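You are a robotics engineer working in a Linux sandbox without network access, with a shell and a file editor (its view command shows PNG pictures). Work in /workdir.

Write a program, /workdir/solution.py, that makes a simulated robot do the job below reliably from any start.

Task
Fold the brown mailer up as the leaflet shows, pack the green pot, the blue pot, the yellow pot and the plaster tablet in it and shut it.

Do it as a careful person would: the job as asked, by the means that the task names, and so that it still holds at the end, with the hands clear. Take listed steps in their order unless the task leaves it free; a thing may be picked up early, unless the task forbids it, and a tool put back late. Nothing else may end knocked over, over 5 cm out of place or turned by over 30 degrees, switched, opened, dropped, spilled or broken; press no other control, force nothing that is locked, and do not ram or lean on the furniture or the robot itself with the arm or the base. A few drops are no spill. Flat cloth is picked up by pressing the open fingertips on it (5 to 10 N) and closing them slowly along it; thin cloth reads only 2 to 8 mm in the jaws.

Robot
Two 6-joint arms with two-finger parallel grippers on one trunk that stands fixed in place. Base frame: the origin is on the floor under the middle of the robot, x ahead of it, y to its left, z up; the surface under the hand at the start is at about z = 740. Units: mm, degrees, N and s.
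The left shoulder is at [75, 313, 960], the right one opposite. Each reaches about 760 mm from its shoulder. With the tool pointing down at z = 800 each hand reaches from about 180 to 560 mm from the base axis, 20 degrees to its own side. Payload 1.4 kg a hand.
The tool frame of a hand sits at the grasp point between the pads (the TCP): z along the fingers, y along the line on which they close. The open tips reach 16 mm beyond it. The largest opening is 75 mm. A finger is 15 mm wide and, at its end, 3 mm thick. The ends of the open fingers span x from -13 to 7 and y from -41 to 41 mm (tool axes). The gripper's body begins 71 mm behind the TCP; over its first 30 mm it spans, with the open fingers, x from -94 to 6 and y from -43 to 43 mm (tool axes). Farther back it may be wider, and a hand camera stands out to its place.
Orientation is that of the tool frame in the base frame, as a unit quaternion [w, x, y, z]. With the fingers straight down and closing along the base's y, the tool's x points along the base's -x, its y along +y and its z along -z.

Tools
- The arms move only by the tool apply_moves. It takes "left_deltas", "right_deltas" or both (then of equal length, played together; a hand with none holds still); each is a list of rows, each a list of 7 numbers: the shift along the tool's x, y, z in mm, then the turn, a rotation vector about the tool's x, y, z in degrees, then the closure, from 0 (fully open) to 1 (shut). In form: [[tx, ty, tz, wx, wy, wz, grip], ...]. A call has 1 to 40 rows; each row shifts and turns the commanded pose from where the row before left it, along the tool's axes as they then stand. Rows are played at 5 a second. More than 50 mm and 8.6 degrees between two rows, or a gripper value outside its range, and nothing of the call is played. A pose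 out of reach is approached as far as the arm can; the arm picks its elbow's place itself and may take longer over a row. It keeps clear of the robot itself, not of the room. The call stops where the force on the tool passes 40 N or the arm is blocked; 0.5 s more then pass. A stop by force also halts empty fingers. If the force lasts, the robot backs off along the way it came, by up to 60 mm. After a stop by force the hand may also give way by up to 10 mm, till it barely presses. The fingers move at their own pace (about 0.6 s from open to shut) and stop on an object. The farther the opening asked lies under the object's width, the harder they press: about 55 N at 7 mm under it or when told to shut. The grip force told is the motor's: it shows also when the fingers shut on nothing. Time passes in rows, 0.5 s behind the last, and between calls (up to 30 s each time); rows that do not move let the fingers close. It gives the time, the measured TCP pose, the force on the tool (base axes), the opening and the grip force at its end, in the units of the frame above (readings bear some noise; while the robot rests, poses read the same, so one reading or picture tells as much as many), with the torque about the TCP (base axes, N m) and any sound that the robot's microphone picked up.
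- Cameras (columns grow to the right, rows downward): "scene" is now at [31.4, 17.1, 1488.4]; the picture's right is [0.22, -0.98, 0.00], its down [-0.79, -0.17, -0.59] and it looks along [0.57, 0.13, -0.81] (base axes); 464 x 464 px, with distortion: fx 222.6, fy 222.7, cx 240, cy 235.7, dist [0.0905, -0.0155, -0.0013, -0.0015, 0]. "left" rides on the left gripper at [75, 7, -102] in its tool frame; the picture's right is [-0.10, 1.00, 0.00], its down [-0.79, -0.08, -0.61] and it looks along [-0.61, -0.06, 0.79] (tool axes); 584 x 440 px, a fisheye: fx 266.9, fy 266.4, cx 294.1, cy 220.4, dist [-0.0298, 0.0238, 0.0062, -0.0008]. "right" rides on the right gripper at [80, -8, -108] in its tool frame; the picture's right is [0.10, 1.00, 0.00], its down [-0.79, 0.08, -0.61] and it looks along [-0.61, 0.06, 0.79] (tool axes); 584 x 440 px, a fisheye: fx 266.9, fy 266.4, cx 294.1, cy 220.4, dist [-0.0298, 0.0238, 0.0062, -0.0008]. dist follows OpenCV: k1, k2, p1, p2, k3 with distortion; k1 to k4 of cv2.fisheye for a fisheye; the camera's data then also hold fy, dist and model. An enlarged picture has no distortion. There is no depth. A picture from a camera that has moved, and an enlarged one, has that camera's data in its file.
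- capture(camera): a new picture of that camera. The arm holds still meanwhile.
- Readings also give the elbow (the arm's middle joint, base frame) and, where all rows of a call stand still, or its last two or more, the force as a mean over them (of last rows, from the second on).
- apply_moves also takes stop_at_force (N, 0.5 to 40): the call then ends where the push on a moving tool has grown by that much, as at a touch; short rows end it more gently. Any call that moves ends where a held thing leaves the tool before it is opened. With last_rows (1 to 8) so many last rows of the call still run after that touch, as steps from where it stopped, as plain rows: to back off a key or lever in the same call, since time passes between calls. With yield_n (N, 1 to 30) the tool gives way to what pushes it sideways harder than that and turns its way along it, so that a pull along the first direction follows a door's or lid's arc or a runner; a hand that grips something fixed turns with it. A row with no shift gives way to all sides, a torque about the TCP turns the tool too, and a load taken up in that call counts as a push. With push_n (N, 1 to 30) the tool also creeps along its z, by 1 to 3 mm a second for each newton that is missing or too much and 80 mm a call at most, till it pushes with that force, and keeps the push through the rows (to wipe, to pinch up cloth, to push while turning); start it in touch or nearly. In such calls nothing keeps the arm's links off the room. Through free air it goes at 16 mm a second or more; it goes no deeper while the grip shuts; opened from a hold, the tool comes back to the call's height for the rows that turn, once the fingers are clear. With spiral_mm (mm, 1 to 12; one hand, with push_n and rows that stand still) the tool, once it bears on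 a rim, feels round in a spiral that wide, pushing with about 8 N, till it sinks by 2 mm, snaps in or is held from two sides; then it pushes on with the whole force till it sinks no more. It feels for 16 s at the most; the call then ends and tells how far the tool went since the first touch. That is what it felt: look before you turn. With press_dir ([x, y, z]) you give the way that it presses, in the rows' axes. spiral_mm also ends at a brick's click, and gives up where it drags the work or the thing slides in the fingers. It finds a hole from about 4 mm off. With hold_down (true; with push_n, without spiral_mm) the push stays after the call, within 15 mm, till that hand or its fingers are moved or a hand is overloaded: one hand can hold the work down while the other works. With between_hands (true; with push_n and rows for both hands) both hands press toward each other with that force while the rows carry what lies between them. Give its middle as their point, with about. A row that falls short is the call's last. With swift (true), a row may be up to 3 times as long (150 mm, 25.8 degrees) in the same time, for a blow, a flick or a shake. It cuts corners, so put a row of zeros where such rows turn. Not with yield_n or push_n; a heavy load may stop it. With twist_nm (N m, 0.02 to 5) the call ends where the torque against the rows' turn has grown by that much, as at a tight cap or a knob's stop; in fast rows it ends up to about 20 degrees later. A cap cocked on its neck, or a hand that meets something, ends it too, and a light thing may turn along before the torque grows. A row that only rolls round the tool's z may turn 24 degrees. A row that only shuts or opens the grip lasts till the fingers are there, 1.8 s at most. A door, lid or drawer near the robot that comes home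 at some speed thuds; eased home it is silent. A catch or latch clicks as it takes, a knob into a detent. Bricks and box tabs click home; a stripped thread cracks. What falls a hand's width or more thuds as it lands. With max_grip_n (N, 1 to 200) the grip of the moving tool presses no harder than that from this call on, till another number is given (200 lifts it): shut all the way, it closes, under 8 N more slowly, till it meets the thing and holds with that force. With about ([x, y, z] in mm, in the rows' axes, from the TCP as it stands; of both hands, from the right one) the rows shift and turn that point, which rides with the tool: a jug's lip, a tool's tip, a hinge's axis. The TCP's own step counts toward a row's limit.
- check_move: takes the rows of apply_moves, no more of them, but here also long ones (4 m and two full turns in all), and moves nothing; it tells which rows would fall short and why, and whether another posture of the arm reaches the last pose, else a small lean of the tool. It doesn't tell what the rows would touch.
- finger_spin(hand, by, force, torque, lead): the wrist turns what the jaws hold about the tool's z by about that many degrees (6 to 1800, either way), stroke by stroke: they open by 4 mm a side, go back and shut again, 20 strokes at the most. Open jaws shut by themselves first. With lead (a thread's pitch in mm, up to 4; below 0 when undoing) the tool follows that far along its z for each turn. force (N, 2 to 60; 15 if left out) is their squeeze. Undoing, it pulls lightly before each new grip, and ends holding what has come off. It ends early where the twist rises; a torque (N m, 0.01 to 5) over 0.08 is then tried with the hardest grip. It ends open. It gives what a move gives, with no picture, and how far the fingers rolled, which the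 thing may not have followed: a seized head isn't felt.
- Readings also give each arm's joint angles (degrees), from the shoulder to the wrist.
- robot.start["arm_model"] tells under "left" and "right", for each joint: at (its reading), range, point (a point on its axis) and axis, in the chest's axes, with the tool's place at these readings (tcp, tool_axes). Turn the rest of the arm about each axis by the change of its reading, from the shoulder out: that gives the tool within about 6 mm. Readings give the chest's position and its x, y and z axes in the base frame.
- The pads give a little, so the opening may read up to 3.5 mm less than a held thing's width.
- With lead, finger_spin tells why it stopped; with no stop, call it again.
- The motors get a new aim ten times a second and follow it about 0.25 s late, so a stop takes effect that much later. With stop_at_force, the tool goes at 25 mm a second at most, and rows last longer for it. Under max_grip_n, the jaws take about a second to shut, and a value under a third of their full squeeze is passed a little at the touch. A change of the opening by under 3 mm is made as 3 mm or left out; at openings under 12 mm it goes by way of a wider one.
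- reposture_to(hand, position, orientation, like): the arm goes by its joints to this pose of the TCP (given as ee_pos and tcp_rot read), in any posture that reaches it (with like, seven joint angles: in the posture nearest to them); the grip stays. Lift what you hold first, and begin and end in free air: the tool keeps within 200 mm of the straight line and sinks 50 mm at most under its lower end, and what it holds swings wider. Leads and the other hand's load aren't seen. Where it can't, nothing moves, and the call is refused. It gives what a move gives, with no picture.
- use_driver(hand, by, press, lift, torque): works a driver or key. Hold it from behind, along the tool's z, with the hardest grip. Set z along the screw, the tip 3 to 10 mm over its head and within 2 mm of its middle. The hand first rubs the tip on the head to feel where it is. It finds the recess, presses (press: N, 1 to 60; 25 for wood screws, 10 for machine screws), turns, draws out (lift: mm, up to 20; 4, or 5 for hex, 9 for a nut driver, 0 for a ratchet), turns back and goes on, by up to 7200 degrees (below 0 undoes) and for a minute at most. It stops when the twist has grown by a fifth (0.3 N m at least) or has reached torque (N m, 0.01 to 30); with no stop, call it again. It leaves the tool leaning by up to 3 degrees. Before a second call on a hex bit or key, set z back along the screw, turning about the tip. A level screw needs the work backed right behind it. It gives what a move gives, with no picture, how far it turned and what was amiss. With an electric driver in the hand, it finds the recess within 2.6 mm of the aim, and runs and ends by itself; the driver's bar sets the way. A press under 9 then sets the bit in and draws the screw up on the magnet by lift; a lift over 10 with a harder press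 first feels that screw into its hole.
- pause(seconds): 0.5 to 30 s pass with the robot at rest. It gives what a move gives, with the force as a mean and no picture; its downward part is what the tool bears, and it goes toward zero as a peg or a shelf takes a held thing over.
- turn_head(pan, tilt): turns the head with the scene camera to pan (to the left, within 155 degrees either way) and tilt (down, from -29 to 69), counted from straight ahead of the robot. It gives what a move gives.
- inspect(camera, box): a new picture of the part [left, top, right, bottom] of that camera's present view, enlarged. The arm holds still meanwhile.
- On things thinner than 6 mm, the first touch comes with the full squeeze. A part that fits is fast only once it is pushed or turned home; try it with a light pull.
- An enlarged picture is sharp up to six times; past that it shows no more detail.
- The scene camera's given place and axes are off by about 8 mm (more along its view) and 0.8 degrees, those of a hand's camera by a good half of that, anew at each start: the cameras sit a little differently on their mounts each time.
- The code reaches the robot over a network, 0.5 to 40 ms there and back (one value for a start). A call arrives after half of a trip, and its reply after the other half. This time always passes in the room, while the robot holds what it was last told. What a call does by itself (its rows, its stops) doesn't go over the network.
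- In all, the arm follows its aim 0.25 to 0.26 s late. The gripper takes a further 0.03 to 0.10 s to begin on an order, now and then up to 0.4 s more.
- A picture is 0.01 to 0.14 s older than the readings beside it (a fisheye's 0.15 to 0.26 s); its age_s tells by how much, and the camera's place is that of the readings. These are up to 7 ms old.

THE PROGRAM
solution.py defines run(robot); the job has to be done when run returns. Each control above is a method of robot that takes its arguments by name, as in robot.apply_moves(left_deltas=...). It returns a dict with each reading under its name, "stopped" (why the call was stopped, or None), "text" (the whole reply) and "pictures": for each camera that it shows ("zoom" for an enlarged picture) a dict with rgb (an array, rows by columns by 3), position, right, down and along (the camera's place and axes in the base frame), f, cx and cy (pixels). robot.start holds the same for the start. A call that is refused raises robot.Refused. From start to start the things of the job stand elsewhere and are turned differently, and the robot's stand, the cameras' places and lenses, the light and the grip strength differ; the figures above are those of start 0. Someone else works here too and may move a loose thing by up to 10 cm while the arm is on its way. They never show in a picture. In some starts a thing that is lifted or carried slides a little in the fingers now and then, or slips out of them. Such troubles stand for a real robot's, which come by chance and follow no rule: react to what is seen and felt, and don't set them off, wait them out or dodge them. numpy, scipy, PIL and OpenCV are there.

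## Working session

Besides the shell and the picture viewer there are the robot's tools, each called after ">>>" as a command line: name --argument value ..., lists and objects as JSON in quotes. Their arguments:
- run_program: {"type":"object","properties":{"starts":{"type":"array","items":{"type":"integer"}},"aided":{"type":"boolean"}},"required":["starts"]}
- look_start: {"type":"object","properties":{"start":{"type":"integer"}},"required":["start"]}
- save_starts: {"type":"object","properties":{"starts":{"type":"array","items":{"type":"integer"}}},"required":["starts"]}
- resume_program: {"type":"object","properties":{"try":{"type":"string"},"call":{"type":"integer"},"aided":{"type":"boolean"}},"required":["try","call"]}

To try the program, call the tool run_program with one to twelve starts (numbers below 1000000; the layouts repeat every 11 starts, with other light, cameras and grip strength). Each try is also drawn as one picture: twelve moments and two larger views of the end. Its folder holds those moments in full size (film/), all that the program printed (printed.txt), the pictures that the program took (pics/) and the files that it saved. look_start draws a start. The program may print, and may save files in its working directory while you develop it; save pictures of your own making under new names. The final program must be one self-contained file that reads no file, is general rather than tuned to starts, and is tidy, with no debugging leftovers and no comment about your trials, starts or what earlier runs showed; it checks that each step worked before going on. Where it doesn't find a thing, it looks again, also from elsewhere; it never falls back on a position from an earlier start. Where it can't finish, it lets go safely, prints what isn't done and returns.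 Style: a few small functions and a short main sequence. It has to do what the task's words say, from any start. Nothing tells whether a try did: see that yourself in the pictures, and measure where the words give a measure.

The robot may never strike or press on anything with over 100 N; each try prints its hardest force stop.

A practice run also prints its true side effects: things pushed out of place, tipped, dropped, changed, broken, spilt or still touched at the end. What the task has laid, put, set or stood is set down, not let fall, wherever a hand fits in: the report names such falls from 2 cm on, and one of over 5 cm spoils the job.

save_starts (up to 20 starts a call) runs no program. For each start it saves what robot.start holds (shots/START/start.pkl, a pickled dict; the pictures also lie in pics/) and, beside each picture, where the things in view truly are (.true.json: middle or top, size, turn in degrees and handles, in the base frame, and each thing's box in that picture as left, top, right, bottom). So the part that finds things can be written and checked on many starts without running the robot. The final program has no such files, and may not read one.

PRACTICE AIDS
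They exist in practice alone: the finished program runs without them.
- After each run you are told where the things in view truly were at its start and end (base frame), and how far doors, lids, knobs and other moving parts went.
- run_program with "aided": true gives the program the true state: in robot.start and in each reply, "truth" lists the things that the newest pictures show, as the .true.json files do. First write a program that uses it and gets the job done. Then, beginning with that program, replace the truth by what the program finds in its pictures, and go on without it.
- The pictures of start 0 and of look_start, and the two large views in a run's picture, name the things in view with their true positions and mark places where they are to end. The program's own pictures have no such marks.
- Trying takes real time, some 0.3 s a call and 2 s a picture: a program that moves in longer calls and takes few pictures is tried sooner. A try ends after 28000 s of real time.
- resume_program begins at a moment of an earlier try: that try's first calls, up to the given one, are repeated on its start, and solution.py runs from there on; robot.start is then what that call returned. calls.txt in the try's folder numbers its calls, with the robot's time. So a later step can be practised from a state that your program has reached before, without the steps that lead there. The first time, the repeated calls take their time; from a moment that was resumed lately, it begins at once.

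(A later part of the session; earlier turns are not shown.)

```bash
cd /workdir && cat src/i_shut.py && cat src/j_main.py
```

```text
from h_fold import *

# ---------------------------------------------------------------- packing and shutting

BERTHS = dict(zip(THINGS, ((50, 55), (9, 19), (-27, -15), (-61, -48))))      # where along the tray each is lowered, and slid to


def straighten(rig):
    """Slides the tray back to its place."""
    rig.look()
    work, hand = work_places(rig)[2], rig.hands[L if rig.mailer.pose.p[1] > -100 else R]
    off = rig.mailer.pose.minus(work)
    if np.abs(off[:2]).max() > 15 or abs(off[5]) > 4:
        hold_front(rig, hand, 30, 55)
        hand.insist(*(rig.holder.at(0, 87, 2, between(rig.mailer.pose, work, t)) for t in (.3, .6, .85, 1, 1)))
        rig.mailer, rig.holder.frame = Mailer(work, rig.mailer.angles), work
        release(rig, 87)
        rig.look()


def in_tray(rig, name):
    middle = rig.mailer.pose.p
    score, thing = find_thing(rig.from_head(grid(middle, 130, 130).reshape(-1, 3)), name, middle, 110, shade=1)
    return score > .4 and (np.abs(rig.mailer.pose.inv()(thing.p)[:2]) < (90, 45)).all()


def put_in(rig, name):
    """Brings a thing round the lid's wing and lowers it into the tray, with the wrist leaning away from the lid.

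    It passes over the wall with room to spare, as it may have slid down between the fingers."""
    hand, held = pick(rig, name, search(rig, [name])[name])
    side, (above, berth), way = SIGN[hand.h], BERTHS[name], rig.load.way
    start, yaw = rig.mailer.pose.inv()(way[0][0]), yaw_of(rig.mailer.pose) - side * 92

    def at(u, v, z):
        foot = rig.mailer.pose((u, v, z))
        aim = carrying(hand, held, foot, yaw)
        return aim._replace(pose=aim.pose.moved(np.r_[NONE, 8 * rig.mailer.pose.Q[:, 0]], foot))

    stops = [(rig.mailer.pose((side * 240, start[1], 0)), way[0][1]), (rig.mailer.pose((side * 235, -35, 0)), yaw)]
    for stop in stops if abs(start[0]) < 235 and start[1] > -10 else stops[1:]:
        carry(hand, held, *stop)
        way.append(stop)
    hand.go(at(side * 190, -25, 84), at(above, -6, 84), step=25)
    rig.look(hand)
    require(hand.width() > 20, f'the {name} slipped out')
    beyond = hand.insist(at(above, 3, 70)) * (1, 1, 0)
    hand.go(*(shifted(at(above, 3, z), beyond) for z in (40, 22, 14)), step=9)
    beyond = hand.insist(at(berth, 3, 13), beyond=beyond, step=6) * (1, 1, 0)
    hand.go(*(shifted(at(berth, 3, z), beyond) for z in (12, 7, 2)), step=9)
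    rig.load = None
    hand.let_go(hand.width() + 9, 0, vec(0, -6, 75))
    hand.go(shifted(hand.aim, rig.mailer.pose.Q @ (side * 200 - berth, -40, 20)), step=30, leeway=50)


def pack(rig, name):
    straighten(rig)
    if not in_tray(rig, name):
        put_in(rig, name)
        require(in_tray(rig, name), f'the {name} is not in the tray')


def flap_aim(hand, u, angle, width, back=0, press=0, hinge=(50, 147)):
    """Jaws on the tuck flap, which leans forward by an angle."""
    Q = wall_tool(90 - angle, 30)
    return hand.at(vec(u, *hinge) + 17 * slope(90 - angle) - back * Q[:, 2], Q, width, -press * Z)


def hold_lid(rig, hand, u):
    """Pinches the flap and stands the lid upright."""
    def at(width, back):
        angles = rig.mailer.angles
        angle = angles['back'] + angles['lid'] + angles['flap'] - 90
        Q = wall_tool(90 - max(angle, back / 4), 30)
        return hand.at(rig.mailer.place('lid', u, 194.4) + 17 * slope(90 - angle) - back * wall_tool(90 - angle, 30)[:, 2], Q, width)

    rig.look()
    hand.travel(at(42, 70))
    rig.look(hand)
    hand.go(at(42, 65), at(42, 40), *(at(w, 0) for w in (42, 26, 15, 7, 0, 0)), step=20)
    require(1 < hand.width() < 5, 'the lid is not in the hand')
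    hand.go(flap_aim(hand, u, 0, 0), flap_aim(hand, u, 0, 0, press=6), step=8)
    rig.look(expect={'lid': 90 - rig.mailer.angles['back'], 'flap': 0})


def wing_aim(hand, u, v, width=45, force=NONE, z=98):
    """The place is that of the front finger."""
    return hand.at((u, v, z), end_tool(33, 8), width, vec(*force, 0)[:3], finger=-Y)


def pinch_wing(rig, hand):
    """A finger sweeps the wing round from behind, and the jaws press it flat against the lid."""
    hand.travel(wing_aim(hand, 195, 72, z=140))
    rig.look(hand)
    hand.go(wing_aim(hand, 155, 70, z=110), wing_aim(hand, 121, 67), step=20)
    hand.go(*(wing_aim(hand, u, v, 45, force) for u, v, *force in
              ((121, 40, 0, -2.5), (119, 27, -1, -2.5), (111, 19, -2.5, -1.5), (99, 17, -3, 0), (85, 20, -3, 1), (76, 26, -2, 2))), step=10)
    beyond = hand.insist(wing_aim(hand, 74, 27, 36, (-2, 2))) @ rig.mailer.pose.Q[:, 0] * rig.mailer.pose.Q[:, 0]
    hand.go(*(shifted(wing_aim(hand, 74, v, w, (0, 0, -press)), beyond) for v, w, press in ((29, 26, 0), (34, 17, 0), (39, 8, 0), (39, 8, 4))), step=10)
    rig.mailer.angles[hand.h + ' wing'] = 165


def leave_wing(rig, hand):
    hand.go(*(wing_aim(hand, *stop) for stop in ((75, 35, 18), (77, 29, 30), (83, 21, 40), (108, 17))),
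            wing_aim(hand, 143, 17, z=118), wing_aim(hand, 215, 10, z=150), step=20)
    rig.mailer.angles[hand.h + ' wing'] = 98


def fold_wing(rig, h):
    """Leaflet 6: one wing."""
    name, holder = h + ' wing', rig.hands[OTHER[h]]
    straighten(rig)
    hold_lid(rig, holder, 35)
    pinch_wing(rig, rig.hands[h])
    rig.wait(3)
    leave_wing(rig, rig.hands[h])
    holder.let_go(30, 60, vec(90, 0, 35))
    require(rig.look(doubt={name: (0, 130)})[name] > 83, f'the {name} does not stay in')


def lid_aim(hand, lid, flap, pitch, spare=2, press=0, r=33):
    """One finger is behind the lid and one on the flap, which they hold folded; pitch is the hand's, forward."""
    edge = vec(35, 48.5, 52.7) + 94 * slope(90 - lid)
    p, behind = edge + r * slope(90 - lid - flap) - 2.5 * slope(-lid - flap), slope(180 - lid)
    width = (edge + 1.5 * behind - p) @ behind / (slope(180 - pitch) @ behind) + spare
    return hand.at(p, wall_tool(90 - pitch, 28), width, press * slope(-min(90, lid + flap)), finger=-Y)


def crease_flap(rig, hand):
    """Leaflet 6: bends the flap forward as far as the wrist goes, and lets go of it."""
    hand.go(*(flap_aim(hand, 45, a, 0, press=5, hinge=(50 + a / 25, 147)) for a in np.linspace(0, 74, 8)))
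    rig.wait(3)
    hand.go(*(flap_aim(hand, 45, *stop) for stop in ((63, 0), (52, 0), (42, 0), (42, 22), (42, 22), (42, 22, 50), (42, 22, 80))), step=25)


def fold_flap(rig, hand):
    """Folds the creased flap down between the fingers, but not so far that it traps the wing.

    Gives how far beyond its aim the hand has to press."""
    hand.travel(shifted(lid_aim(hand, 0, 10, 0, 36), rig.mailer.pose.Q @ (25, 0, 40)))
    angles = rig.look(hand, {'flap': 43}, {'flap': (0, 70)})
    require(angles['flap'] > 25, 'the flap does not stay bent')
    lid = np.clip(angles['back'] + angles['lid'] - 89, 0, 10)
    hand.go(lid_aim(hand, lid, 10, 0, 36), lid_aim(hand, lid, 30, 0, 24), step=11)
    beyond = hand.insist(*(lid_aim(hand, lid + 1, flap, 0, spare, press, 35) for flap, spare, press in
                           ((50, 16, 1.5), (66, 10, 4), (80, 7, 5), (90, 4, 5), (94, 3, 5))))
    for _ in range(5):
        short = 103 - rig.look(hand, {'flap': 100}, {'flap': (35, 135)})['flap']
        if abs(short) < 7:
            return beyond
        require(short < 35, 'the flap is not between the fingers')
        hand.go(shifted(hand.aim, -.45 * short * Z), step=5)
    raise Trouble('the flap does not follow the finger')


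def lid_top_aim(hand, lid, press=0, pitch=0, width=0, r=68, rise=0, u=35, lean=28):
    """A fingertip, the rear one if they are apart, on the outside of the lid."""
    p = vec(u, 48.5, 52.7 + rise) + r * slope(90 - lid) - 2 * slope(-lid)
    return hand.at(p, wall_tool(90 - pitch, lean), width, -press * Z, finger=Y)


def press_home(rig, hand, at):
    hand.go(at(85, 5), at(92, 7), at(93, 10), step=6)
    rig.wait(5)
    hand.go(*(at(90, rise=rise) for rise in (0, 30, 100)))
    rig.mailer.angles.update({'lid': 91, 'flap': 90, 'left wing': 95, 'right wing': 95})


def lower_lid(rig, hand, beyond):
    """Leaflet 7: leads the flap in behind the front wall, then presses the lid home. The box may creep meanwhile."""
    def felt():
        """The lid's angle as the rear finger tells it, and how far out that finger is."""
        _, v, z = rig.mailer.pose.inv()(hand.pose()(fingertip(hand.pose().Q, hand.width(), rig.mailer.pose.Q[:, 1]))) - (0, 48.5, 52.7)
        return np.degrees(np.arctan2(-v, z)), np.clip(np.hypot(v, z), 55, 72)

    at, rig.lid_bent = partial(lid_top_aim, hand), True
    for stops in (((3, 116, 2), (10, 120, 8), (22, 120, 17), (35, 120, 26)), ((48, 120, 35), (56, 120, 41), (63, 120, 45), (69, 120, 47))):
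        beyond = hand.insist(*(lid_aim(hand, *stop, press=4) for stop in stops), beyond=beyond)
        rig.look(hand, {'lid': stops[-1][0], 'flap': 115}, {'flap': (70, 135)})
    lid, r = felt()
    if lid < 64:
        hand.insist(*[at(69, 4, 47, hand.aim.width, r)] * 3, beyond=beyond)
        require(felt()[0] > 58, 'the lid does not come down')
    hand.go(at(71, 4, 35, 33, (r + 68) / 2), at(74, 4, 20, 38), at(78, 4, 5, 50), step=10)
    press_home(rig, hand, partial(at, width=70))


def tuck_in(rig):
    """Shuts a lid that was bent down and is still open: one hand lowers it while the other guides the flap in."""
    left, right = rig.hands[L], rig.hands[R]
    at = partial(lid_top_aim, left, u=55, lean=40)

    def guide(v, z=60):
        return right.at((50, v, z), wall_tool(90, 40), 0)

    left.travel(at(-15, rise=45))
    rig.look(left)
    left.go(at(-15, rise=20), *(at(lid, 1) for lid in (-10, 5, 20, 35, 45, 55)), step=10)
    right.travel(guide(-100, 95))
    rig.look(right, {'lid': 55}, {'lid': (40, 90), 'flap': (20, 110)})
    right.go(guide(-90), guide(-62), step=10)
    right.insist(guide(-52), guide(-44), guide(-44))
    left.insist(*(at(lid, 2) for lid in (61, 67, 72, 74)))
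    right.go(guide(-65), guide(-75, 75), shifted(guide(-75, 110), 110 * rig.mailer.pose.Q[:, 0]))
    press_home(rig, left, at)


def lid_is_shut(rig):
    """Seen from the side, no card may stand out over the box or in front of it."""
    hand = rig.hands[R]
    rig.hands[L].home()
    hand.travel(hand.at((190, -40, 130), wall_tool(90, 30), OPEN))
    rig.look(hand)
    view = rig.from_hand(hand)
    hand.home()
    lines = np.linspace((-92, -45, 66), (-92, 45, 66), 30), np.linspace((-60, -63, 14), (60, -63, 14), 30)
    return all((sample(view.brown, view.project(rig.mailer.pose(P))[None]) > .55).mean() < .15 for P in lines)


def shut(rig):
    """Leaflet 6 and 7: the left wing, the flap, and the lid."""
    left, right = rig.hands[L], rig.hands[R]
    if not rig.lid_bent:
        if rig.tries:
            straighten(rig)
        hold_lid(rig, right, 45)
        pinch_wing(rig, left)
        crease_flap(rig, right)
        beyond = fold_flap(rig, right)
        leave_wing(rig, left)
        require(78 < rig.look(left, doubt={'left wing': (40, 160)})['left wing'] < 135, 'the left wing does not stand right')
        lower_lid(rig, right, beyond)
    elif lid_is_shut(rig):
        return
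    else:
        tuck_in(rig)
    require(lid_is_shut(rig), 'the lid is not shut')
from i_shut import *

# ---------------------------------------------------------------- the job

def put_back(rig):
    """Returns a thing that is still in a hand to where it came from."""
    load, rig.load = rig.load, None
    if load and load.hand.width() > 20:
        hand, held, way = load
        hand.go(carrying(hand, held, (hand.pose() @ held).p * (1, 1, 0) + (TABLE + 70) * Z, bearing(hand.aim.pose.Q[:, 1])))
        for stop in way[::-1]:
            carry(hand, held, *stop, 70)
        set_down(rig, hand, held, *way[0])


def lower_mailer(rig):
    """Sets the mailer down if the holder has it lifted."""
    holder, rig.holder = rig.holder, None
    if holder and holder.hand.width() > 1 and holder.hand.pose().p[2] > TABLE + 60:
        holder.go((45, 75, 0), (20, 85, 0), (0, 85, 5))


def succeeds(rig, what, action):
    try:
        action()
        return True
    except (Trouble, rig.robot.Refused) as trouble:
        print(f'{what}: {trouble}')
        return False


def make_safe(rig):
    """Sets down what the hands hold and takes them clear; if that fails, by a steeper way."""
    first, second = sorted(rig.hands.values(), key=lambda hand: any(user and user.hand is hand for user in (rig.holder, rig.load)))
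    for back in (80, 0, 40):
        actions = partial(first.withdraw, back), partial(put_back, rig), partial(lower_mailer, rig), partial(second.withdraw, back)
        if all([succeeds(rig, 'letting go', action) for action in actions]):
            return


def measure_anew(rig, hinges):
    """Measures hinges that a failed step may have moved: with the head, and with the hand on their side."""
    doubt = dict.fromkeys(hinges, (0, 125))
    rig.look(expect={name: min(rig.mailer.angles[name], rest) for name, rest in WALLS.items() if name in hinges}, doubt=doubt)
    for h, hand in rig.hands.items():
        if any(name.startswith(h) for name in hinges):
            hand.travel(side_aim(hand, 265, 80, 45, 0))
            rig.look(hand, doubt=doubt)
            hand.home()


def attempt(rig, what, step, hinges):
    """Tries a step a few times."""
    def once():
        if rig.tries and hinges:
            measure_anew(rig, hinges)
        step(rig)

    for rig.tries in range(4):
        if succeeds(rig, what, once):
            return True
        make_safe(rig)
    return False


WALLS = {'back': 68, 'front': 46}     # as they spring back
STEPS = [('finding the mailer', survey, []),
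         ('making room', clear_table, []),
         ('raising the front and back walls', raise_walls, [*WALLS]),
         ('folding the right ears in', partial(fold_ears, h=R), [*WALLS, 'right front ear', 'right back ear']),
         ('creasing the right wall', crease_side, [*WALLS, 'right outer']),
         ('folding the left ears in', partial(fold_ears, h=L), [*WALLS, 'left front ear', 'left back ear']),
         ('rolling the right wall over', roll_right, [*WALLS, 'right outer', 'right top', 'right inner']),
         ('rolling the left wall over', roll_left, ['left outer', 'left top', 'left inner']),
         *[(f'packing the {name}', partial(pack, name=name), ['lid']) for name in THINGS],
         ('folding the right wing', partial(fold_wing, h=R), ['lid', 'flap', 'right wing']),
         ('shutting the lid', shut, ['lid', 'flap', 'right wing', 'left wing'])]


def run(robot):
    rig = Rig(robot)
    for i, step in enumerate(STEPS):
        if not attempt(rig, *step):
            print('Not done:', '; '.join(what for what, _, _ in STEPS[i:]))
            return
    print('The mailer is folded, packed and shut.')
```

```bash
cd /workdir && cat src/f_move.py && cat src/d_arm.py
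```

```text
from e_find import *

# ---------------------------------------------------------------- moving

class Trouble(Exception):
    """A step did not go as it should."""


def require(good, complaint):
    if not good:
        raise Trouble(complaint)


Aim = namedtuple('Aim', 'pose width tip force')
NONE = np.zeros(3)
OPEN = 75
MOST_GIVE = 140                   # a command farther beyond the work counts as a blocked arm
SHOULDERS = 150, 880              # x and z of the front lower edge of the plate that bears the arms


def tool(z, x):
    """The tool's axes from the way the fingers point and the side that the camera is on."""
    x = unit(x - z * (x @ z))
    return np.array([x, np.cross(z, x), z]).T


def shifted(aim, shift):
    return aim._replace(pose=Pose(shift) @ aim.pose)


def fingertip(pose, width, finger):
    """The tip of the finger on a given side, or the middle between the two, in the tool's frame."""
    return vec(1, np.sign(pose[:, 1] @ finger) * width / 2, 16)


class Hand(Arm):
    """An arm in motion. Places on the mailer are written for the right hand; the left one mirrors them."""

    def __init__(self, rig, h):
        super().__init__(rig.reply, h)
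        self.rig, self.h, self.mirror = rig, h, vec(SIGN[h], 1, 1)
        self.aim, self.sense = None, np.zeros(6)
        self.restart()

    def restart(self):
        self.command, self.goal = reading_pose(self.rig.reply, self.h), self.joints()

    def slacken(self):
        """Makes the measured pose the commanded one."""
        self.restart()
        x, y, z, w = map(float, Rotation.from_matrix(self.command.Q).as_quat())
        with suppress(self.rig.robot.Refused):
            self.rig.note(self.rig.robot.reposture_to(hand=self.h, position=self.command.p.tolist(), orientation=[w, x, y, z],
                                                      like=self.rig.reply[self.h + '_joint angles']))

    def joints(self):
        return vec(self.rig.reply[self.h + '_joint angles'])[JOINTS] + self.error

    def pose(self):
        return self.forward(self.joints())[0]

    def width(self):
        return self.rig.reply[self.h + '_grip_width']

    def at(self, p, Q, width, force=NONE, finger=NONE, frame=None):
        """The aim that puts the fingertips at a place of the mailer's frame and pushes there with a force."""
        frame = frame or self.rig.mailer.pose
        Q = frame.Q @ (self.mirror[:, None] * Q * (1, SIGN[self.h], 1))
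        tip = fingertip(Q, width, frame.Q @ (self.mirror * finger))
        return Aim(Pose(frame(self.mirror * p) - Q @ tip, Q), width, tip, frame.Q @ (self.mirror * force))

    def tip(self, frame=None):
        """Where the fingertip of the last aim is, in the mailer's frame."""
        return self.mirror * (frame or self.rig.mailer.pose).inv()(self.pose()(self.aim.tip))

    def upright(self, p, lean, width):
        """The aim over a place in the room, leaning away from the shoulder."""
        away = heading(bearing(p - self.points[0]))
        Q = tool(turn(np.cross(away, Z) * lean) @ -Z, -away)
        return Aim(Pose(p - Q @ (1, 0, 16), Q), width, vec(1, 0, 16), NONE)

    def lean_to_reach(self, p):
        return max(0, (np.linalg.norm((p - self.points[0])[:2]) - 455) / 4.4)

    def facing(self, aim):
        return vec(bearing(aim.pose.p - self.points[0]), 30, 90, 45, 90, 0)

    def reaches(self, aim, elbow=15):
        """Whether the aim is in reach, with some room to spare, the elbow bent and the hand clear of the shoulders."""
        q, miss = self.inverse(aim.pose, self.facing(aim))
        hand = hand_spheres(aim.pose, aim.width)
        gap = np.hypot(np.maximum(0, hand[:, 0] - SHOULDERS[0]), np.maximum(0, SHOULDERS[1] - hand[:, 2])) - hand[:, 3]
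        return miss < 1 and q[2] > elbow and (np.abs(q[:, None] - self.limits) > 7).all() and gap.min() > 28

    def solve(self, near, aim, leeway=10):
        q, miss = self.inverse(aim.pose, near)
        require(miss < leeway, 'a place is out of reach')
        return q

    def target(self, aim, q):
        """The pose to command so that the soft joints come to rest at q, pushing as aimed."""
        _, points, axes = self.forward(q)
        self.sense = np.where(np.abs(q - self.goal) > .15, np.sign(q - self.goal), self.sense)
        levers = np.cross(axes, aim.pose(aim.tip) - points)
        give = levers @ aim.force / 1000 / SPRING
        self.aim, self.goal = aim, q
        q = q - self.error + np.degrees(give) / max(1, np.linalg.norm(give @ levers) / MOST_GIVE) + FRICTION * self.sense
        return self.forward(np.clip(q, *(self.limits + (.7, -.7)).T))[0]

    def rows_to(self, pose, step):
        return int(max(np.linalg.norm(pose.p - self.command.p) / step, np.linalg.norm(pose.minus(self.command)[3:]) / 8)) + 1

    def rows(self, pose, width, n):
        Q, shift = self.command.Q, (pose.p - self.command.p) / n
        spin = rotvec(Q.T @ pose.Q) / n
        self.command = pose
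        return [[*map(float, np.r_[shift @ Q @ turn(spin * i), spin, np.clip(1 - width / OPEN, 0, 1)])] for i in range(n)]

    def go(self, *aims, step=15, **options):
        """Through the aims, in straight lines."""
        self.rig.move({self: aims}, step, **options)

    def lag(self):
        """How far the fingertip is short of its aim."""
        return self.aim.pose(self.aim.tip) - self.pose()(self.aim.tip)

    def insist(self, *aims, beyond=NONE, step=12):
        """Through the aims one by one, aiming as far beyond each as the soft arm was short of the last. Gives that shift."""
        for aim in aims:
            self.go(shifted(aim, beyond), step=step)
            beyond = .2 * beyond + .8 * self.lag()
            beyond *= min(1, 30 / np.linalg.norm(beyond))
        return beyond

    def swing(self, q, width):
        """Aims that lead to a posture with all joints turning evenly, but high enough to clear the mailer and the things."""
        postures, card, floor = np.linspace(self.goal, q, int(np.abs(q - self.goal).max() / 5.5) + 2), self.rig.mailer.points(), TABLE + 110
        poses = [self.forward(a)[0] for a in postures]
        for a, pose in zip(postures, poses):
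            spheres = self.spheres(a, max(width, self.width()))
            for rise in range(0, 160, 20):
                if (cdist(spheres[:, :3] + rise * Z, card).min(1) > spheres[:, 3] + 18).all():
                    break
                floor = max(floor, pose.p[2] + rise + 20)
        return [Aim(Pose(max(0, floor - pose.p[2]) * Z) @ pose, width, vec(1, 0, 16), NONE) for pose in poses]

    def within_reach(self, aim):
        """The aim, with the wrist leaning towards the shoulder as far as it takes to reach it."""
        tip = aim.pose(aim.tip)
        axis = np.cross(heading(bearing(tip - self.points[0])), Z)
        leaning = (aim._replace(pose=aim.pose.moved(np.r_[NONE, lean * axis], tip)) for lean in range(0, 31, 5))
        return next(filter(self.reaches, leaning), aim)

    def travel(self, aim):
        aim = self.within_reach(aim)
        self.go(*self.swing(self.solve(self.facing(aim), aim), aim.width), aim, step=48, leeway=150)
        if np.linalg.norm(self.lag()) > 15:
            self.slacken()
            self.go(aim)

    def let_go(self, width, back=60, then=NONE):
        """Opens where it is, draws back along the fingers, and goes on by a shift in the mailer's frame."""
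        pose, tip = Pose(self.pose().p, self.aim.pose.Q), self.aim.tip
        drawn = pose @ Pose((0, 0, -back))
        aims = [Aim(pose, self.aim.width, tip, NONE), *(Aim(p, width, tip, NONE) for p in (pose, pose, drawn))]
        away = self.within_reach(shifted(aims[-1], self.rig.mailer.pose.Q @ (self.mirror * then)))
        self.go(*aims, away, step=22, leeway=150, max_grip_n=200)

    def home(self):
        aim = self.upright(vec(290, -400 * SIGN[self.h], TABLE + 200), 0, OPEN)
        if np.abs(self.command.minus(aim.pose)).max() > 20:
            self.travel(aim)

    def withdraw(self, back=80):
        """Leaves whatever it touches, along the fingers and upwards, and goes home."""
        self.slacken()
        self.aim = Aim(self.pose(), self.width(), vec(1, 0, 16), NONE)
        if self.pose().p[2] < TABLE + 205:
            self.let_go(min(OPEN, self.width() + 24), back, vec(0, 40 - back / 2, 120 - back))
        self.home()


class Rig:
    """The robot, and what it knows of the mailer."""

    def __init__(self, robot):
        self.robot, self.reply, self.clicks, self.tries = robot, robot.start, 0, 0
        self.hands = {h: Hand(self, h) for h in (L, R)}
        self.head, self.lens = Pose(), robot.start['pictures']['scene']
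        self.mailer, self.holder, self.load, self.table, self.lid_bent = Mailer(Pose()), None, None, None, False

    def note(self, reply):
        self.reply = reply
        self.clicks += 'click' in str(reply.get('heard'))

    def move(self, ways, step=15, slow=1, leeway=10, again=3, **options):
        """Takes one hand or both through their aims, by so many mm a row at most and so many rows an aim at least."""
        rows, ends = {hand.h + '_deltas': [] for hand in ways}, [0]
        postures = [list(accumulate(aims, partial(hand.solve, leeway=leeway), initial=hand.goal))[1:] for hand, aims in ways.items()]
        for aims, qs in zip(zip(*ways.values()), zip(*postures)):
            poses = [hand.target(aim, q) for hand, aim, q in zip(ways, aims, qs)]
            n = max(slow, *(hand.rows_to(pose, step) for hand, pose in zip(ways, poses)))
            ends.append(ends[-1] + n)
            for hand, aim, pose in zip(ways, aims, poses):
                rows[hand.h + '_deltas'] += hand.rows(pose, aim.width, n)
        for i in range(0, ends[-1], 40):
            self.note(self.robot.apply_moves(**{k: r[i:i + 40] for k, r in rows.items()}, **options))
            stop = self.reply['stopped'] or any('out of reach' in k for k in self.reply) and 'the arms were in each other\'s way'
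            if stop:
                for hand in self.hands.values() if self.reply['stopped'] else ways:
                    hand.restart() if self.reply['stopped'] else hand.slacken()
                # Springy card that gives way between wide jaws is taken for a thing that was lost.
                row = re.search(r'row (\d+) \((left|right).*left the tool', stop)
                require(row and again and not self.load and self.hands[row[2]].width() > 1, stop)
                for hand in self.hands.values():
                    if hand not in ways and hand.aim:
                        hand.go(hand.aim, leeway=150, again=0)
                done = np.searchsorted(ends[1:], i + int(row[1]))
                return self.move({hand: aims[done:] for hand, aims in ways.items()}, step, slow, leeway, again - 1, **options)

    def wait(self, seconds):
        self.note(self.robot.pause(seconds=seconds))

    def view(self, picture, pose):
        spheres = np.vstack([hand.spheres(hand.joints(), hand.width()) for hand in self.hands.values()])
        return View(picture, pose, spheres[np.linalg.norm(spheres[:, :3] - pose.p, axis=1) > spheres[:, 3] + 8])

    def from_hand(self, hand):
        time.sleep(.3)
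        picture = self.robot.capture(camera=hand.h)['pictures'][hand.h]
        hand.seen_from = hand.inverse(camera_pose(picture) @ hand.told_mount.inv(), hand.joints() - hand.error)[0]
        return self.view(picture, hand.forward(hand.seen_from + hand.error)[0] @ hand.mount)

    def from_head(self, points=None):
        """The scene camera's view, or the part of it that holds the points, enlarged."""
        if points is None:
            picture = self.lens = self.robot.capture(camera='scene')['pictures']['scene']
        else:
            size = np.array(self.lens['rgb'].shape[1::-1])
            uv = project(self.lens, camera_pose(self.lens) @ self.head, points)
            half = np.clip((np.ptp(uv, axis=0) / size).max() / 2, 1 / 12, .5) * size
            middle = np.clip((uv.min(0) + uv.max(0)) / 2, half, size - half)
            picture = self.robot.inspect(camera='scene', box=[*map(float, np.r_[middle - half, middle + half])])['pictures']['zoom']
        return self.view(picture, camera_pose(picture) @ self.head)

    def look(self, hand=None, expect=None, doubt=None):
        """Finds the mailer anew. expect: hinges' likely angles; doubt: hinges' ranges to search."""
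        def settled(start):
            corners = start.pose(np.vstack(start.solids()))
            return settle([*views, self.from_head(corners + 45 * unit(corners - corners.mean(0)))], start, doubt or {})

        expected, views = self.mailer.folded(expect or {}), [self.from_hand(hand)] if hand else []
        mailer, quality = settled(expected)
        if quality < .5:
            rough = find_mailer(self.from_head(), expected, expected.pose.p, 200, yaw_of(expected.pose) + np.arange(-50, 51, 5))
            mailer, quality = max((mailer, quality), settled(rough), key=lambda r: r[1])
        require(quality > .3, 'the mailer is not to be made out')
        self.mailer = mailer
        return mailer.angles
from c_see import *

# ---------------------------------------------------------------- the arms

JOINTS = [0, 1, 3, 4, 5, 6]
SPRING = vec(80, 80, 80, 10, 10, 10)          # N m / rad
FRICTION = vec(.2, .7, .55, .48, .42, .3)     # degrees of lag


def reading_pose(reply, h):
    w, x, y, z = reply[h + '_tcp_rot']
    return Pose(reply[h + '_ee_pos'], Rotation.from_quat([x, y, z, w]).as_matrix())


def hand_spheres(pose, width):
    fingers = [(x, s * (width + t) / 2, z, t / 2 + 4) for s in (-1, 1)
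               for z, back, t in ((13, -4, 3), (5, -11, 5), (-4, -18, 7), (-14, -28, 11), (-26, -45, 17), (-42, -80, 26), (-60, -94, 26))
               for x in np.arange(6 - t / 2, back, -max(t, 6))]
    body = [(x, y, -80, 26) for x in (-12, -45, -78) for y in (-38, 0, 38)] + [(-44, 0, -120, 44), (25, 0, -130, 18), (80, 0, -115, 32)]
    spheres = np.array(fingers + body)
    return np.c_[pose(spheres[:, :3]), spheres[:, 3]]


class Arm:
    """An arm's kinematics, and what the pictures tell of the errors of its joints and of its camera's mount."""

    def __init__(self, start, h):
        model, chest = start['arm_model'][h], vec(start['chest position'])
        self.zero, self.limits, self.points, self.axes = (np.array(model[k], float)[JOINTS] for k in ('at', 'range', 'point', 'axis'))
        self.points, self.axes = self.points + chest, unit(self.axes)
        self.tool = Pose(model['tcp'] + chest, Rotation.from_matrix(np.transpose(model['tool_axes'])).as_matrix())
        self.told_mount = self.mount = reading_pose(start, h).inv() @ camera_pose(start['pictures'][h])
        self.error = np.zeros(6)

    def forward(self, q):
        """The tool's pose, and a point and the axis of each joint."""
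        pose, points, axes = Pose(), [], []
        for p, axis, angle in zip(self.points, self.axes, q - self.zero):
            points.append(pose(p))
            axes.append(pose.Q @ axis)
            Q = turn(axis * angle)
            pose = pose @ Pose(p - Q @ p, Q)
        return pose @ self.tool, np.array(points), np.array(axes)

    def inverse(self, goal, q):
        """The joint angles near q that come closest to a pose, and by how many mm they miss it."""
        for _ in range(60):
            pose, points, axes = self.forward(q)
            miss = np.r_[goal.p - pose.p, 200 * cv2.Rodrigues(goal.Q @ pose.Q.T)[0].ravel()]
            if np.linalg.norm(miss) < .05:
                break
            J = np.c_[np.cross(axes, pose.p - points), 200 * axes].T
            step = np.degrees(np.linalg.solve(J.T @ J + 25 * np.eye(6), J.T @ miss))
            q = np.clip(q + step * min(1, 20 / np.abs(step).max()), *(self.limits + (1, -1)).T)
        return q, np.linalg.norm(miss)

    def spheres(self, q, width):
        """Spheres that cover the hand, the links and the wrist's motor."""
        pose, points, axes = self.forward(q)
        links = [np.c_[np.linspace(points[i], points[i + 1], n), np.full(n, r)] for i, n, r in ((1, 7, 58), (2, 8, 52), (3, 3, 48), (4, 2, 44))]
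        motor = points[4] + 25 * axes[4] * np.sign(axes[4] @ (points[4] - points[5]))
        return np.vstack([hand_spheres(pose, width), *links, (*motor, 38)])


def calibrate(arms, blank, sightings):
    """The errors of joints and camera mounts that best explain where the cameras saw the flat blank and the fingers.

    A sighting is (camera, joint angles, pose of the blank or fingers in that camera's frame, its covariance there, is it the fingers)."""
    camera_slack = vec(4, 4, 10, .6, .6, .6)
    slack = np.r_[30, 30, 5, 2 * camera_slack, np.tile(np.r_[1, 1, 1, 2, 2, 3, camera_slack], 2)]
    weights = [np.linalg.cholesky(np.linalg.inv(s[3] + np.diag(vec(1, 1, 1, .2, .2, .2) ** 2))).T for s in sightings]

    def unpack(x):
        x = x * slack
        own = {h: (d[:6], arms[h].told_mount @ nudge(d[6:])) for h, d in zip((L, R), x[9:].reshape(2, 12))}
        return blank.moved(vec(x[0], x[1], 0, 0, 0, x[2]), blank.p), nudge(x[3:9]), own

    def misfit(x):
        place, head, own = unpack(x)
        parts = [x]
        for (camera, at, seen, _, fingers), weight in zip(sightings, weights):
            if camera == 'scene':
                due = (at @ head).inv() @ place
            else:
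                error, mount = own[camera]
                due = mount.inv() if fingers else (arms[camera].forward(at + error)[0] @ mount).inv() @ place
            parts.append(weight @ due.minus(seen))
        return np.concatenate(parts)

    result = least_squares(misfit, np.zeros(len(slack)), loss='soft_l1', f_scale=3, max_nfev=12)
    place, head, own = unpack(result.x)
    for h, arm in arms.items():
        arm.error, arm.mount = own[h]
    return place, head, result


def sighting(camera, at, view, model, info):
    back = np.kron(np.eye(2), view.pose.Q.T)
    return camera, at, view.pose.inv() @ model.pose, back @ np.linalg.inv(info)[:6, :6] @ back.T, isinstance(model, Fingers)
```

```bash
cd /workdir && cat src/g_lay.py
```

```text
from f_move import *

# ---------------------------------------------------------------- getting ready

SURVEY = [(19, 11, 113, 31, 83, -107), (62, 32, 97, 37, 130, -74), (12, 40, 83, 66, 47, 12), (6, 24, 107, 36, 43, 76), (39, 54, 48, 78, 88, 105)]
SQUARE = -90                      # the mailer's turn when its front faces the robot
FLAT = SQUARE - 15                # while its front edge is lifted
ASKEW = SQUARE + 58               # and while its back wall is creased
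NOOKS = [[np.array([(-150, -54, 0), (-.7, -.7, 0)]) * (s, 1, 1), np.array(other) * (s, 1, 1)]      # pairs of (place, way out)
         for other in ([(150, 54, 0), (.7, .7, 0)], [(93, 194, 0), (.8, .6, 0)]) for s in (1, -1)]


def sight_blank(rig, camera, view, blank):
    """A sighting of the flat blank by a camera whose errors are not yet known, if it is a good one."""
    best = []
    for start in (blank, find_mailer(view, blank, blank.pose.p, 120, yaw_of(blank.pose) + np.arange(-30, 31, 5))):
        model, info = fit([view], start, np.r_[20, 20, 20, 4, 4, 4, [.01] * len(HINGES)], (32, 26, 20, 14, 9, 6, 4, 3, 3))
        best.append((*support([view], model), model, info))
    found, due, model, info = max(best, key=lambda b: b[0])
    at = view.pose if camera == 'scene' else rig.hands[camera].seen_from
    return [sighting(camera, at, view, model, info)] if found > max(60, .7 * due) else []


def find_blank(rig):
    view = rig.from_head()
    rig.mailer = find_mailer(view, Mailer(Pose()), vec(470, 30, 0), 260, range(0, 360, 5))
    return sight_blank(rig, 'scene', rig.from_head(grid(rig.mailer.pose(MIDDLE), 260, 260).reshape(-1, 3)), rig.mailer)


def survey(rig):
    """Looks at the flat blank from many sides, to learn where cameras and fingers truly are."""
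    rig.note(rig.robot.turn_head(pan=0, tilt=60))
    for hand in rig.hands.values():
        hand.home()
    sightings = find_blank(rig)
    require(sightings, 'the flat mailer is not to be seen')
    for h, hand in rig.hands.items():
        seen = []
        for q in SURVEY:
            hand.go(*hand.swing(vec(q), OPEN), step=48)
            view = rig.from_hand(hand)
            seen += sight_blank(rig, h, view, rig.mailer)
            fingers, info = fit([view], Fingers(view.pose @ hand.mount.inv(), OPEN), vec(15, 15, 15, 1.5, 1.5, 1.5), (12, 9, 6, 4, 3, 2, 1.5, 1.5))
            if support([view], fingers, 1)[0] > 42:
                sightings.append(sighting(h, hand.seen_from, view, fingers, info))
        hand.home()
        require(len(seen) > 2, 'the hand\'s camera does not show the mailer')
        sightings += seen
    before = rig.mailer.pose
    sightings += find_blank(rig)
    require(np.linalg.norm(rig.mailer.pose.p - before.p) < 12, 'the mailer was moved')
    place, rig.head, _ = calibrate(rig.hands, before, sightings)
    rig.mailer = Mailer(place)
    for hand in rig.hands.values():
        hand.goal = hand.joints()
    rig.table = find_table(rig.from_head(), rig.mailer)


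def search(rig, names):
    """Where things are: as the head sees them, with the hands out of the way, or else as a hand sees them from above."""
    found = {}

    def scan(view, middle):
        for name in names:
            seen = find_thing(view, name, middle, 250)
            found[name] = max(found.get(name, seen), seen, key=lambda s: s[0])
        return min(score for score, _ in found.values()) > .56

    for hand in rig.hands.values():
        if not (rig.holder and rig.holder.hand is hand):
            hand.home()
    middles = [vec(rig.table.front + 190, y, TABLE) for y in (rig.table.left - 210, rig.table.left - 580)]
    good = [scan(rig.from_head(grid(middle, 230, 230).reshape(-1, 3)), middle) for middle in middles][-1]
    for hand in rig.hands.values():
        for y in (-330, -120):
            if not good and not rig.holder:
                hand.travel(hand.upright(vec(400, y * SIGN[hand.h], TABLE + 260), 10, OPEN))
                good = scan(rig.from_hand(hand), vec(480, y * SIGN[hand.h], 0))
                hand.home()
    for name, (score, _) in found.items():
        require(score > .45, f'the {name} is not to be seen')
    return {name: pose for name, (_, pose) in found.items()}


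Grasp = namedtuple('Grasp', 'hand lean twist')
Load = namedtuple('Load', 'hand held way')      # a thing in a hand, and the (place, bearing of the jaws) it has come by


def grasp_aim(grasp, name, thing, height):
    """The aim that has the pads at the middle of a thing; without a twist, the tablet is taken by its ends."""
    aim = grasp.hand.upright(thing.p, grasp.lean, OPEN)
    Q = turn(0, 0, wrap(grasp.twist + (name == TABLET) * (yaw_of(thing) - bearing(aim.pose.Q[:, 1])), 180)) @ aim.pose.Q
    return aim._replace(pose=Pose(thing.p + (height + THINGS[name].grip) * Z - Q @ (-3, 0, 4), Q))


def choose_grasp(rig, name, thing):
    hand = min(rig.hands.values(), key=lambda hand: np.linalg.norm(thing.p - hand.points[0]))
    for lean, twist in product((19, 25, 12, 31, 37, 43, 49, 55), (0, 90) if name == TABLET else (0, 45, -45, 80, -80)):
        if all(hand.reaches(grasp_aim(Grasp(hand, lean, twist), name, thing, z)) for z in (0, 60, 120)):
            return Grasp(hand, lean, twist)
    raise Trouble(f'the {name} is out of reach')


def easy(grasp):
    return grasp.lean < 28


def pick(rig, name, thing):
    """Takes a thing up; gives the hand and the thing's pose in it."""
    grasp, height = choose_grasp(rig, name, thing), 120
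    hand = grasp.hand
    hand.travel(grasp_aim(grasp, name, thing, height))
    for _ in range(6):
        before, (score, thing) = thing, find_thing(rig.from_hand(hand), name, thing.p, 130)
        require(score > .45, f'the {name} is not where it was')
        stayed = np.linalg.norm(thing.p - before.p) < (9 if height < 120 else 25)
        if stayed and height < 120:
            break
        height, grasp = 45 if stayed else 120, grasp if stayed else choose_grasp(rig, name, thing)
        require(grasp.hand is hand, f'the {name} was moved')
        hand.go(grasp_aim(grasp, name, thing, height), step=35)
    hand.go(*(grasp_aim(grasp, name, thing, z) for z in (40, 18, 0)), step=12)
    hand.go(hand.aim._replace(width=0), max_grip_n=30)
    if abs(hand.width() - (32 if grasp.twist == 90 else THINGS[name].width)) > 10:
        hand.let_go(OPEN, 0, 110 * Z)
        raise Trouble(f'the {name} is not in the hand')
    held = hand.pose().inv() @ thing
    held.p[1] -= (held.p + held.Q[:, 2] * 18)[1]
    rig.load = Load(hand, held, [(thing.p, bearing(hand.aim.pose.Q[:, 1]))])
    return hand, held


def carrying(hand, held, p, yaw):
    """The aim that has a held thing upright with its foot at p and the jaws' line at a bearing."""
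    Q = turn(0, 0, yaw - bearing(held.Q[1])) @ held.Q.T
    return Aim(Pose(p - Q @ held.p, Q), 0, vec(1, 0, 16), NONE)


def carry(hand, held, place, yaw, height=40):
    """Lifts a held thing and brings it over a place, turning the jaws' line to a bearing."""
    foot, start = (hand.aim.pose @ held).p * (1, 1, 0) + place * Z, bearing(hand.aim.pose.Q[:, 1])
    hand.go(*(carrying(hand, held, foot + (place - foot) * t + height * Z, start + wrap(yaw - start) * t) for t in np.linspace(0, 1, 5)), step=30)
    require(hand.width() > 20, 'a thing slipped out')


def set_down(rig, hand, held, place, yaw):
    hand.go(*(carrying(hand, held, place + z * Z, yaw) for z in (40, 12, 5, -1)), step=7)
    rig.load = None
    hand.let_go(hand.width() + 22, 0, 90 * Z)


def park(rig, name, thing, place):
    hand, held = pick(rig, name, thing)
    yaw = bearing(hand.upright(place, 0, 0).pose.Q[:, 1])
    carry(hand, held, place, yaw)
    set_down(rig, hand, held, place, yaw)


def work_places(rig):
    """Where the flat blank is to lie, where the tray is folded, and where it is packed and shut."""
    front, y = rig.table.front, np.clip(rig.table.left - 370, -45, 25)
    far = max(0, front - 282)
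    return [on_table(400 + far, max(y, 0) + 15 + far / 5, FLAT), *(on_table(max(x, front + 52), y, SQUARE) for x in (400, 388))]


def between(a, b, t):
    """The blank part of the way from one place to another, turning about its middle."""
    yaw = yaw_of(a) + wrap(yaw_of(b) - yaw_of(a)) * t
    return on_table(*(a(MIDDLE) * (1 - t) + b(MIDDLE) * t - turn(0, 0, yaw) @ MIDDLE)[:2], yaw)


def through(*stops):
    return [stops[0]] + [between(a, b, t) for a, b in zip(stops, stops[1:]) for t in np.linspace(0, 1, 7)[1:]]


def route(rig):
    """The places that the flat blank is slid through. A big turn is made near the table's front, with no panel quite over its edge."""
    here, goal = rig.mailer.pose, work_places(rig)[0]
    spin, stops = wrap(FLAT - yaw_of(here)), [here]
    for yaw in np.linspace(FLAT - spin, FLAT, int(abs(spin) / 30) + 1)[:-1] if abs(spin) > 45 else ():
        near = min(max(P @ turn(0, 0, yaw + d)[0] for P in outline - MIDDLE) for outline in OUTLINES for d in (-15, 0, 15))
        stops.append(on_table(*((max(395, rig.table.front + 15 - near), goal.p[1], 0) - turn(0, 0, yaw) @ MIDDLE)[:2], yaw))
    return through(*stops, goal)


def room_needed(rig):
    """For the points of the table: how far each is from where the mailer and the hands will sweep."""
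    flat, work, _ = work_places(rig)
    shapes = [place(s) for place in route(rig) + through(flat, on_table(*work.p[:2], ASKEW), work) for s in OUTLINES]
    shapes += [work([(-u, -70, 0), (u, -70, 0), (u, v, 0), (-u, v, 0)]) for u, v in ((255, 45), (170, 260))]
    clear = np.ones(rig.table.room.shape, np.uint8)
    for shape in shapes:
        cv2.fillPoly(clear, [np.int32((shape - rig.table.points[0, 0])[:, :2] / 2.5)], 0)
    return cv2.distanceTransform(clear, cv2.DIST_L2, 5) * 2.5


def set_aside(rig, name, things, apart):
    """Moves a thing to the nearest place that is free, in easy reach and apart from the work."""
    points, table = rig.table.points, rig.table
    reach = np.min([np.linalg.norm((points - hand.points[0])[..., :2], axis=2) for hand in rig.hands.values()], 0)
    gaps = {n: np.linalg.norm(points - thing.p, axis=2) for n, thing in things.items()}
    others = np.min([gaps[n] for n in things if n != name] + [0 * reach + 99], 0)
    room = np.where(gaps[name] < 60, np.minimum(table.left - points[..., 1], points[..., 0] - table.front), table.room)
    lack = sum(np.maximum(0, a) for a in (48 - apart, 35 - room, 78 - others, reach - 470, 335 - points[..., 0]))
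    cost = 30 * lack + .3 * gaps[name] - np.minimum(apart, 75) - np.minimum(room, 70) + 9e3 * (points[..., 1] * things[name].p[1] < 0)
    park(rig, name, things[name], points.reshape(-1, 3)[cost.argmin()])


def clear_table(rig):
    """Sets the things that are in the way, or hard to take, to the side."""
    for _ in range(9):
        things = search(rig, THINGS)
        rig.table = find_table(rig.from_head(), rig.mailer)
        apart = room_needed(rig)
        awkward = [name for name, thing in things.items() if not easy(choose_grasp(rig, name, thing))
                   or apart.flat[np.linalg.norm(rig.table.points - thing.p, axis=2).argmin()] < 32]
        if not awkward:
            return
        set_aside(rig, min(awkward, key=lambda name: things[name].p[0]), things, apart)
    raise Trouble('there is no room on the table')


def slide(rig, way):
    """Slides the flat blank along a way, as far as the arms can, between two fingertips set into opposite nooks of its outline."""
    def over(hand, p):
        return hand.upright(p, hand.lean_to_reach(p) + 4, 0)

    def followed(pair):
        """How far a pair of nooks can be followed, and whether the front one's push turns the blank the right way."""
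        helps = np.clip(round(wrap(yaw_of(way[-1]) - yaw_of(way[0])) / 6), -1, 1) * np.sign(min(pair, key=lambda nook: nook[0, 1])[0, 0])
        for i, place in enumerate(way):
            P = place(np.array(pair)[:, 0])
            skew = abs(wrap(bearing(P[0] - P[1]) - 90))
            if (skew > 60 or P[:, 0].min() < rig.table.front + 20 or P[:, 1].max() > rig.table.left - 25
                    or not all(hand.reaches(over(hand, p)) for hand, p in zip(hands, P))):
                return i, helps
        return len(way), helps, -skew

    def aims(*stops):
        return {hand: [over(hand, place(nook + gap * out + z * Z)) for place, gap, z in stops] for hand, (nook, out) in zip(hands, pair)}

    def lag(hand):
        return np.linalg.norm(hand.lag()[:2])

    def skimming(hand, aim):
        """Just in touch with the table; a tip that lags has dug in and is eased up."""
        return [shifted(aim, (hand.tip()[2] - 3 + np.clip(.5 * lag(hand) - 7, 0, 12)) * Z)]

    def drag():
        """How far the two tips are behind, apart from what they squeeze the blank by."""
        lags = np.array([hand.lag() * (1, 1, 0) for hand in hands])
        line = unit(hands[0].pose().p - hands[1].pose().p)
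        return np.clip(lags - np.outer((1, -1), line) * ((lags[0] - lags[1]) @ line) / 2, -18, 18)

    hands = list(rig.hands.values())
    pair = max((pair[::k] for pair in NOOKS for k in (1, -1)), key=followed)
    first, *way = way[:max(1, followed(pair)[0])]
    require(way, 'the mailer lies out of reach')
    starts = aims((first, 16, 55))
    if any(np.linalg.norm(hand.pose().p - aim.pose.p) > 80 for hand, (aim,) in starts.items()):
        for hand in hands:
            hand.home()
    for hand, (aim,) in starts.items():
        hand.travel(aim)
    rig.move(aims(*[(first, 16, z) for z in (35, 22, 14, 9, 5, 1, -3)]), 25)
    for place in [first, *way[(len(way) - 1) % 2::2]]:
        rig.move({hand: skimming(hand, aim) for hand, (aim,) in aims((place, -5, 0)).items()}, 12)
        if max(map(lag, hands)) > 45:
            break
    else:
        rig.move({hand: skimming(hand, shifted(aim, behind)) for (hand, (aim,)), behind in zip(aims((place, -5, 0)).items(), drag())}, 12)
    rig.mailer = Mailer(place, rig.mailer.angles)
    rig.move({hand: [shifted(hand.aim, z * Z - hand.lag()) for z in (5, 14, 55)] for hand in hands}, 25)


def lay_square(rig):
    """Brings the flat blank in front of the robot, with its lid at the far side."""
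    for play in range(14, 26):
        rig.look()
        way = route(rig)
        off = way[0].minus(way[-1])
        if max(-play, rig.table.front + 122 - play - way[-1].p[0]) < off[0] < play and -play < off[1] < play + 16 and abs(off[5]) < .43 * play:
            return
        slide(rig, way)
    raise Trouble('the mailer does not slide')
```

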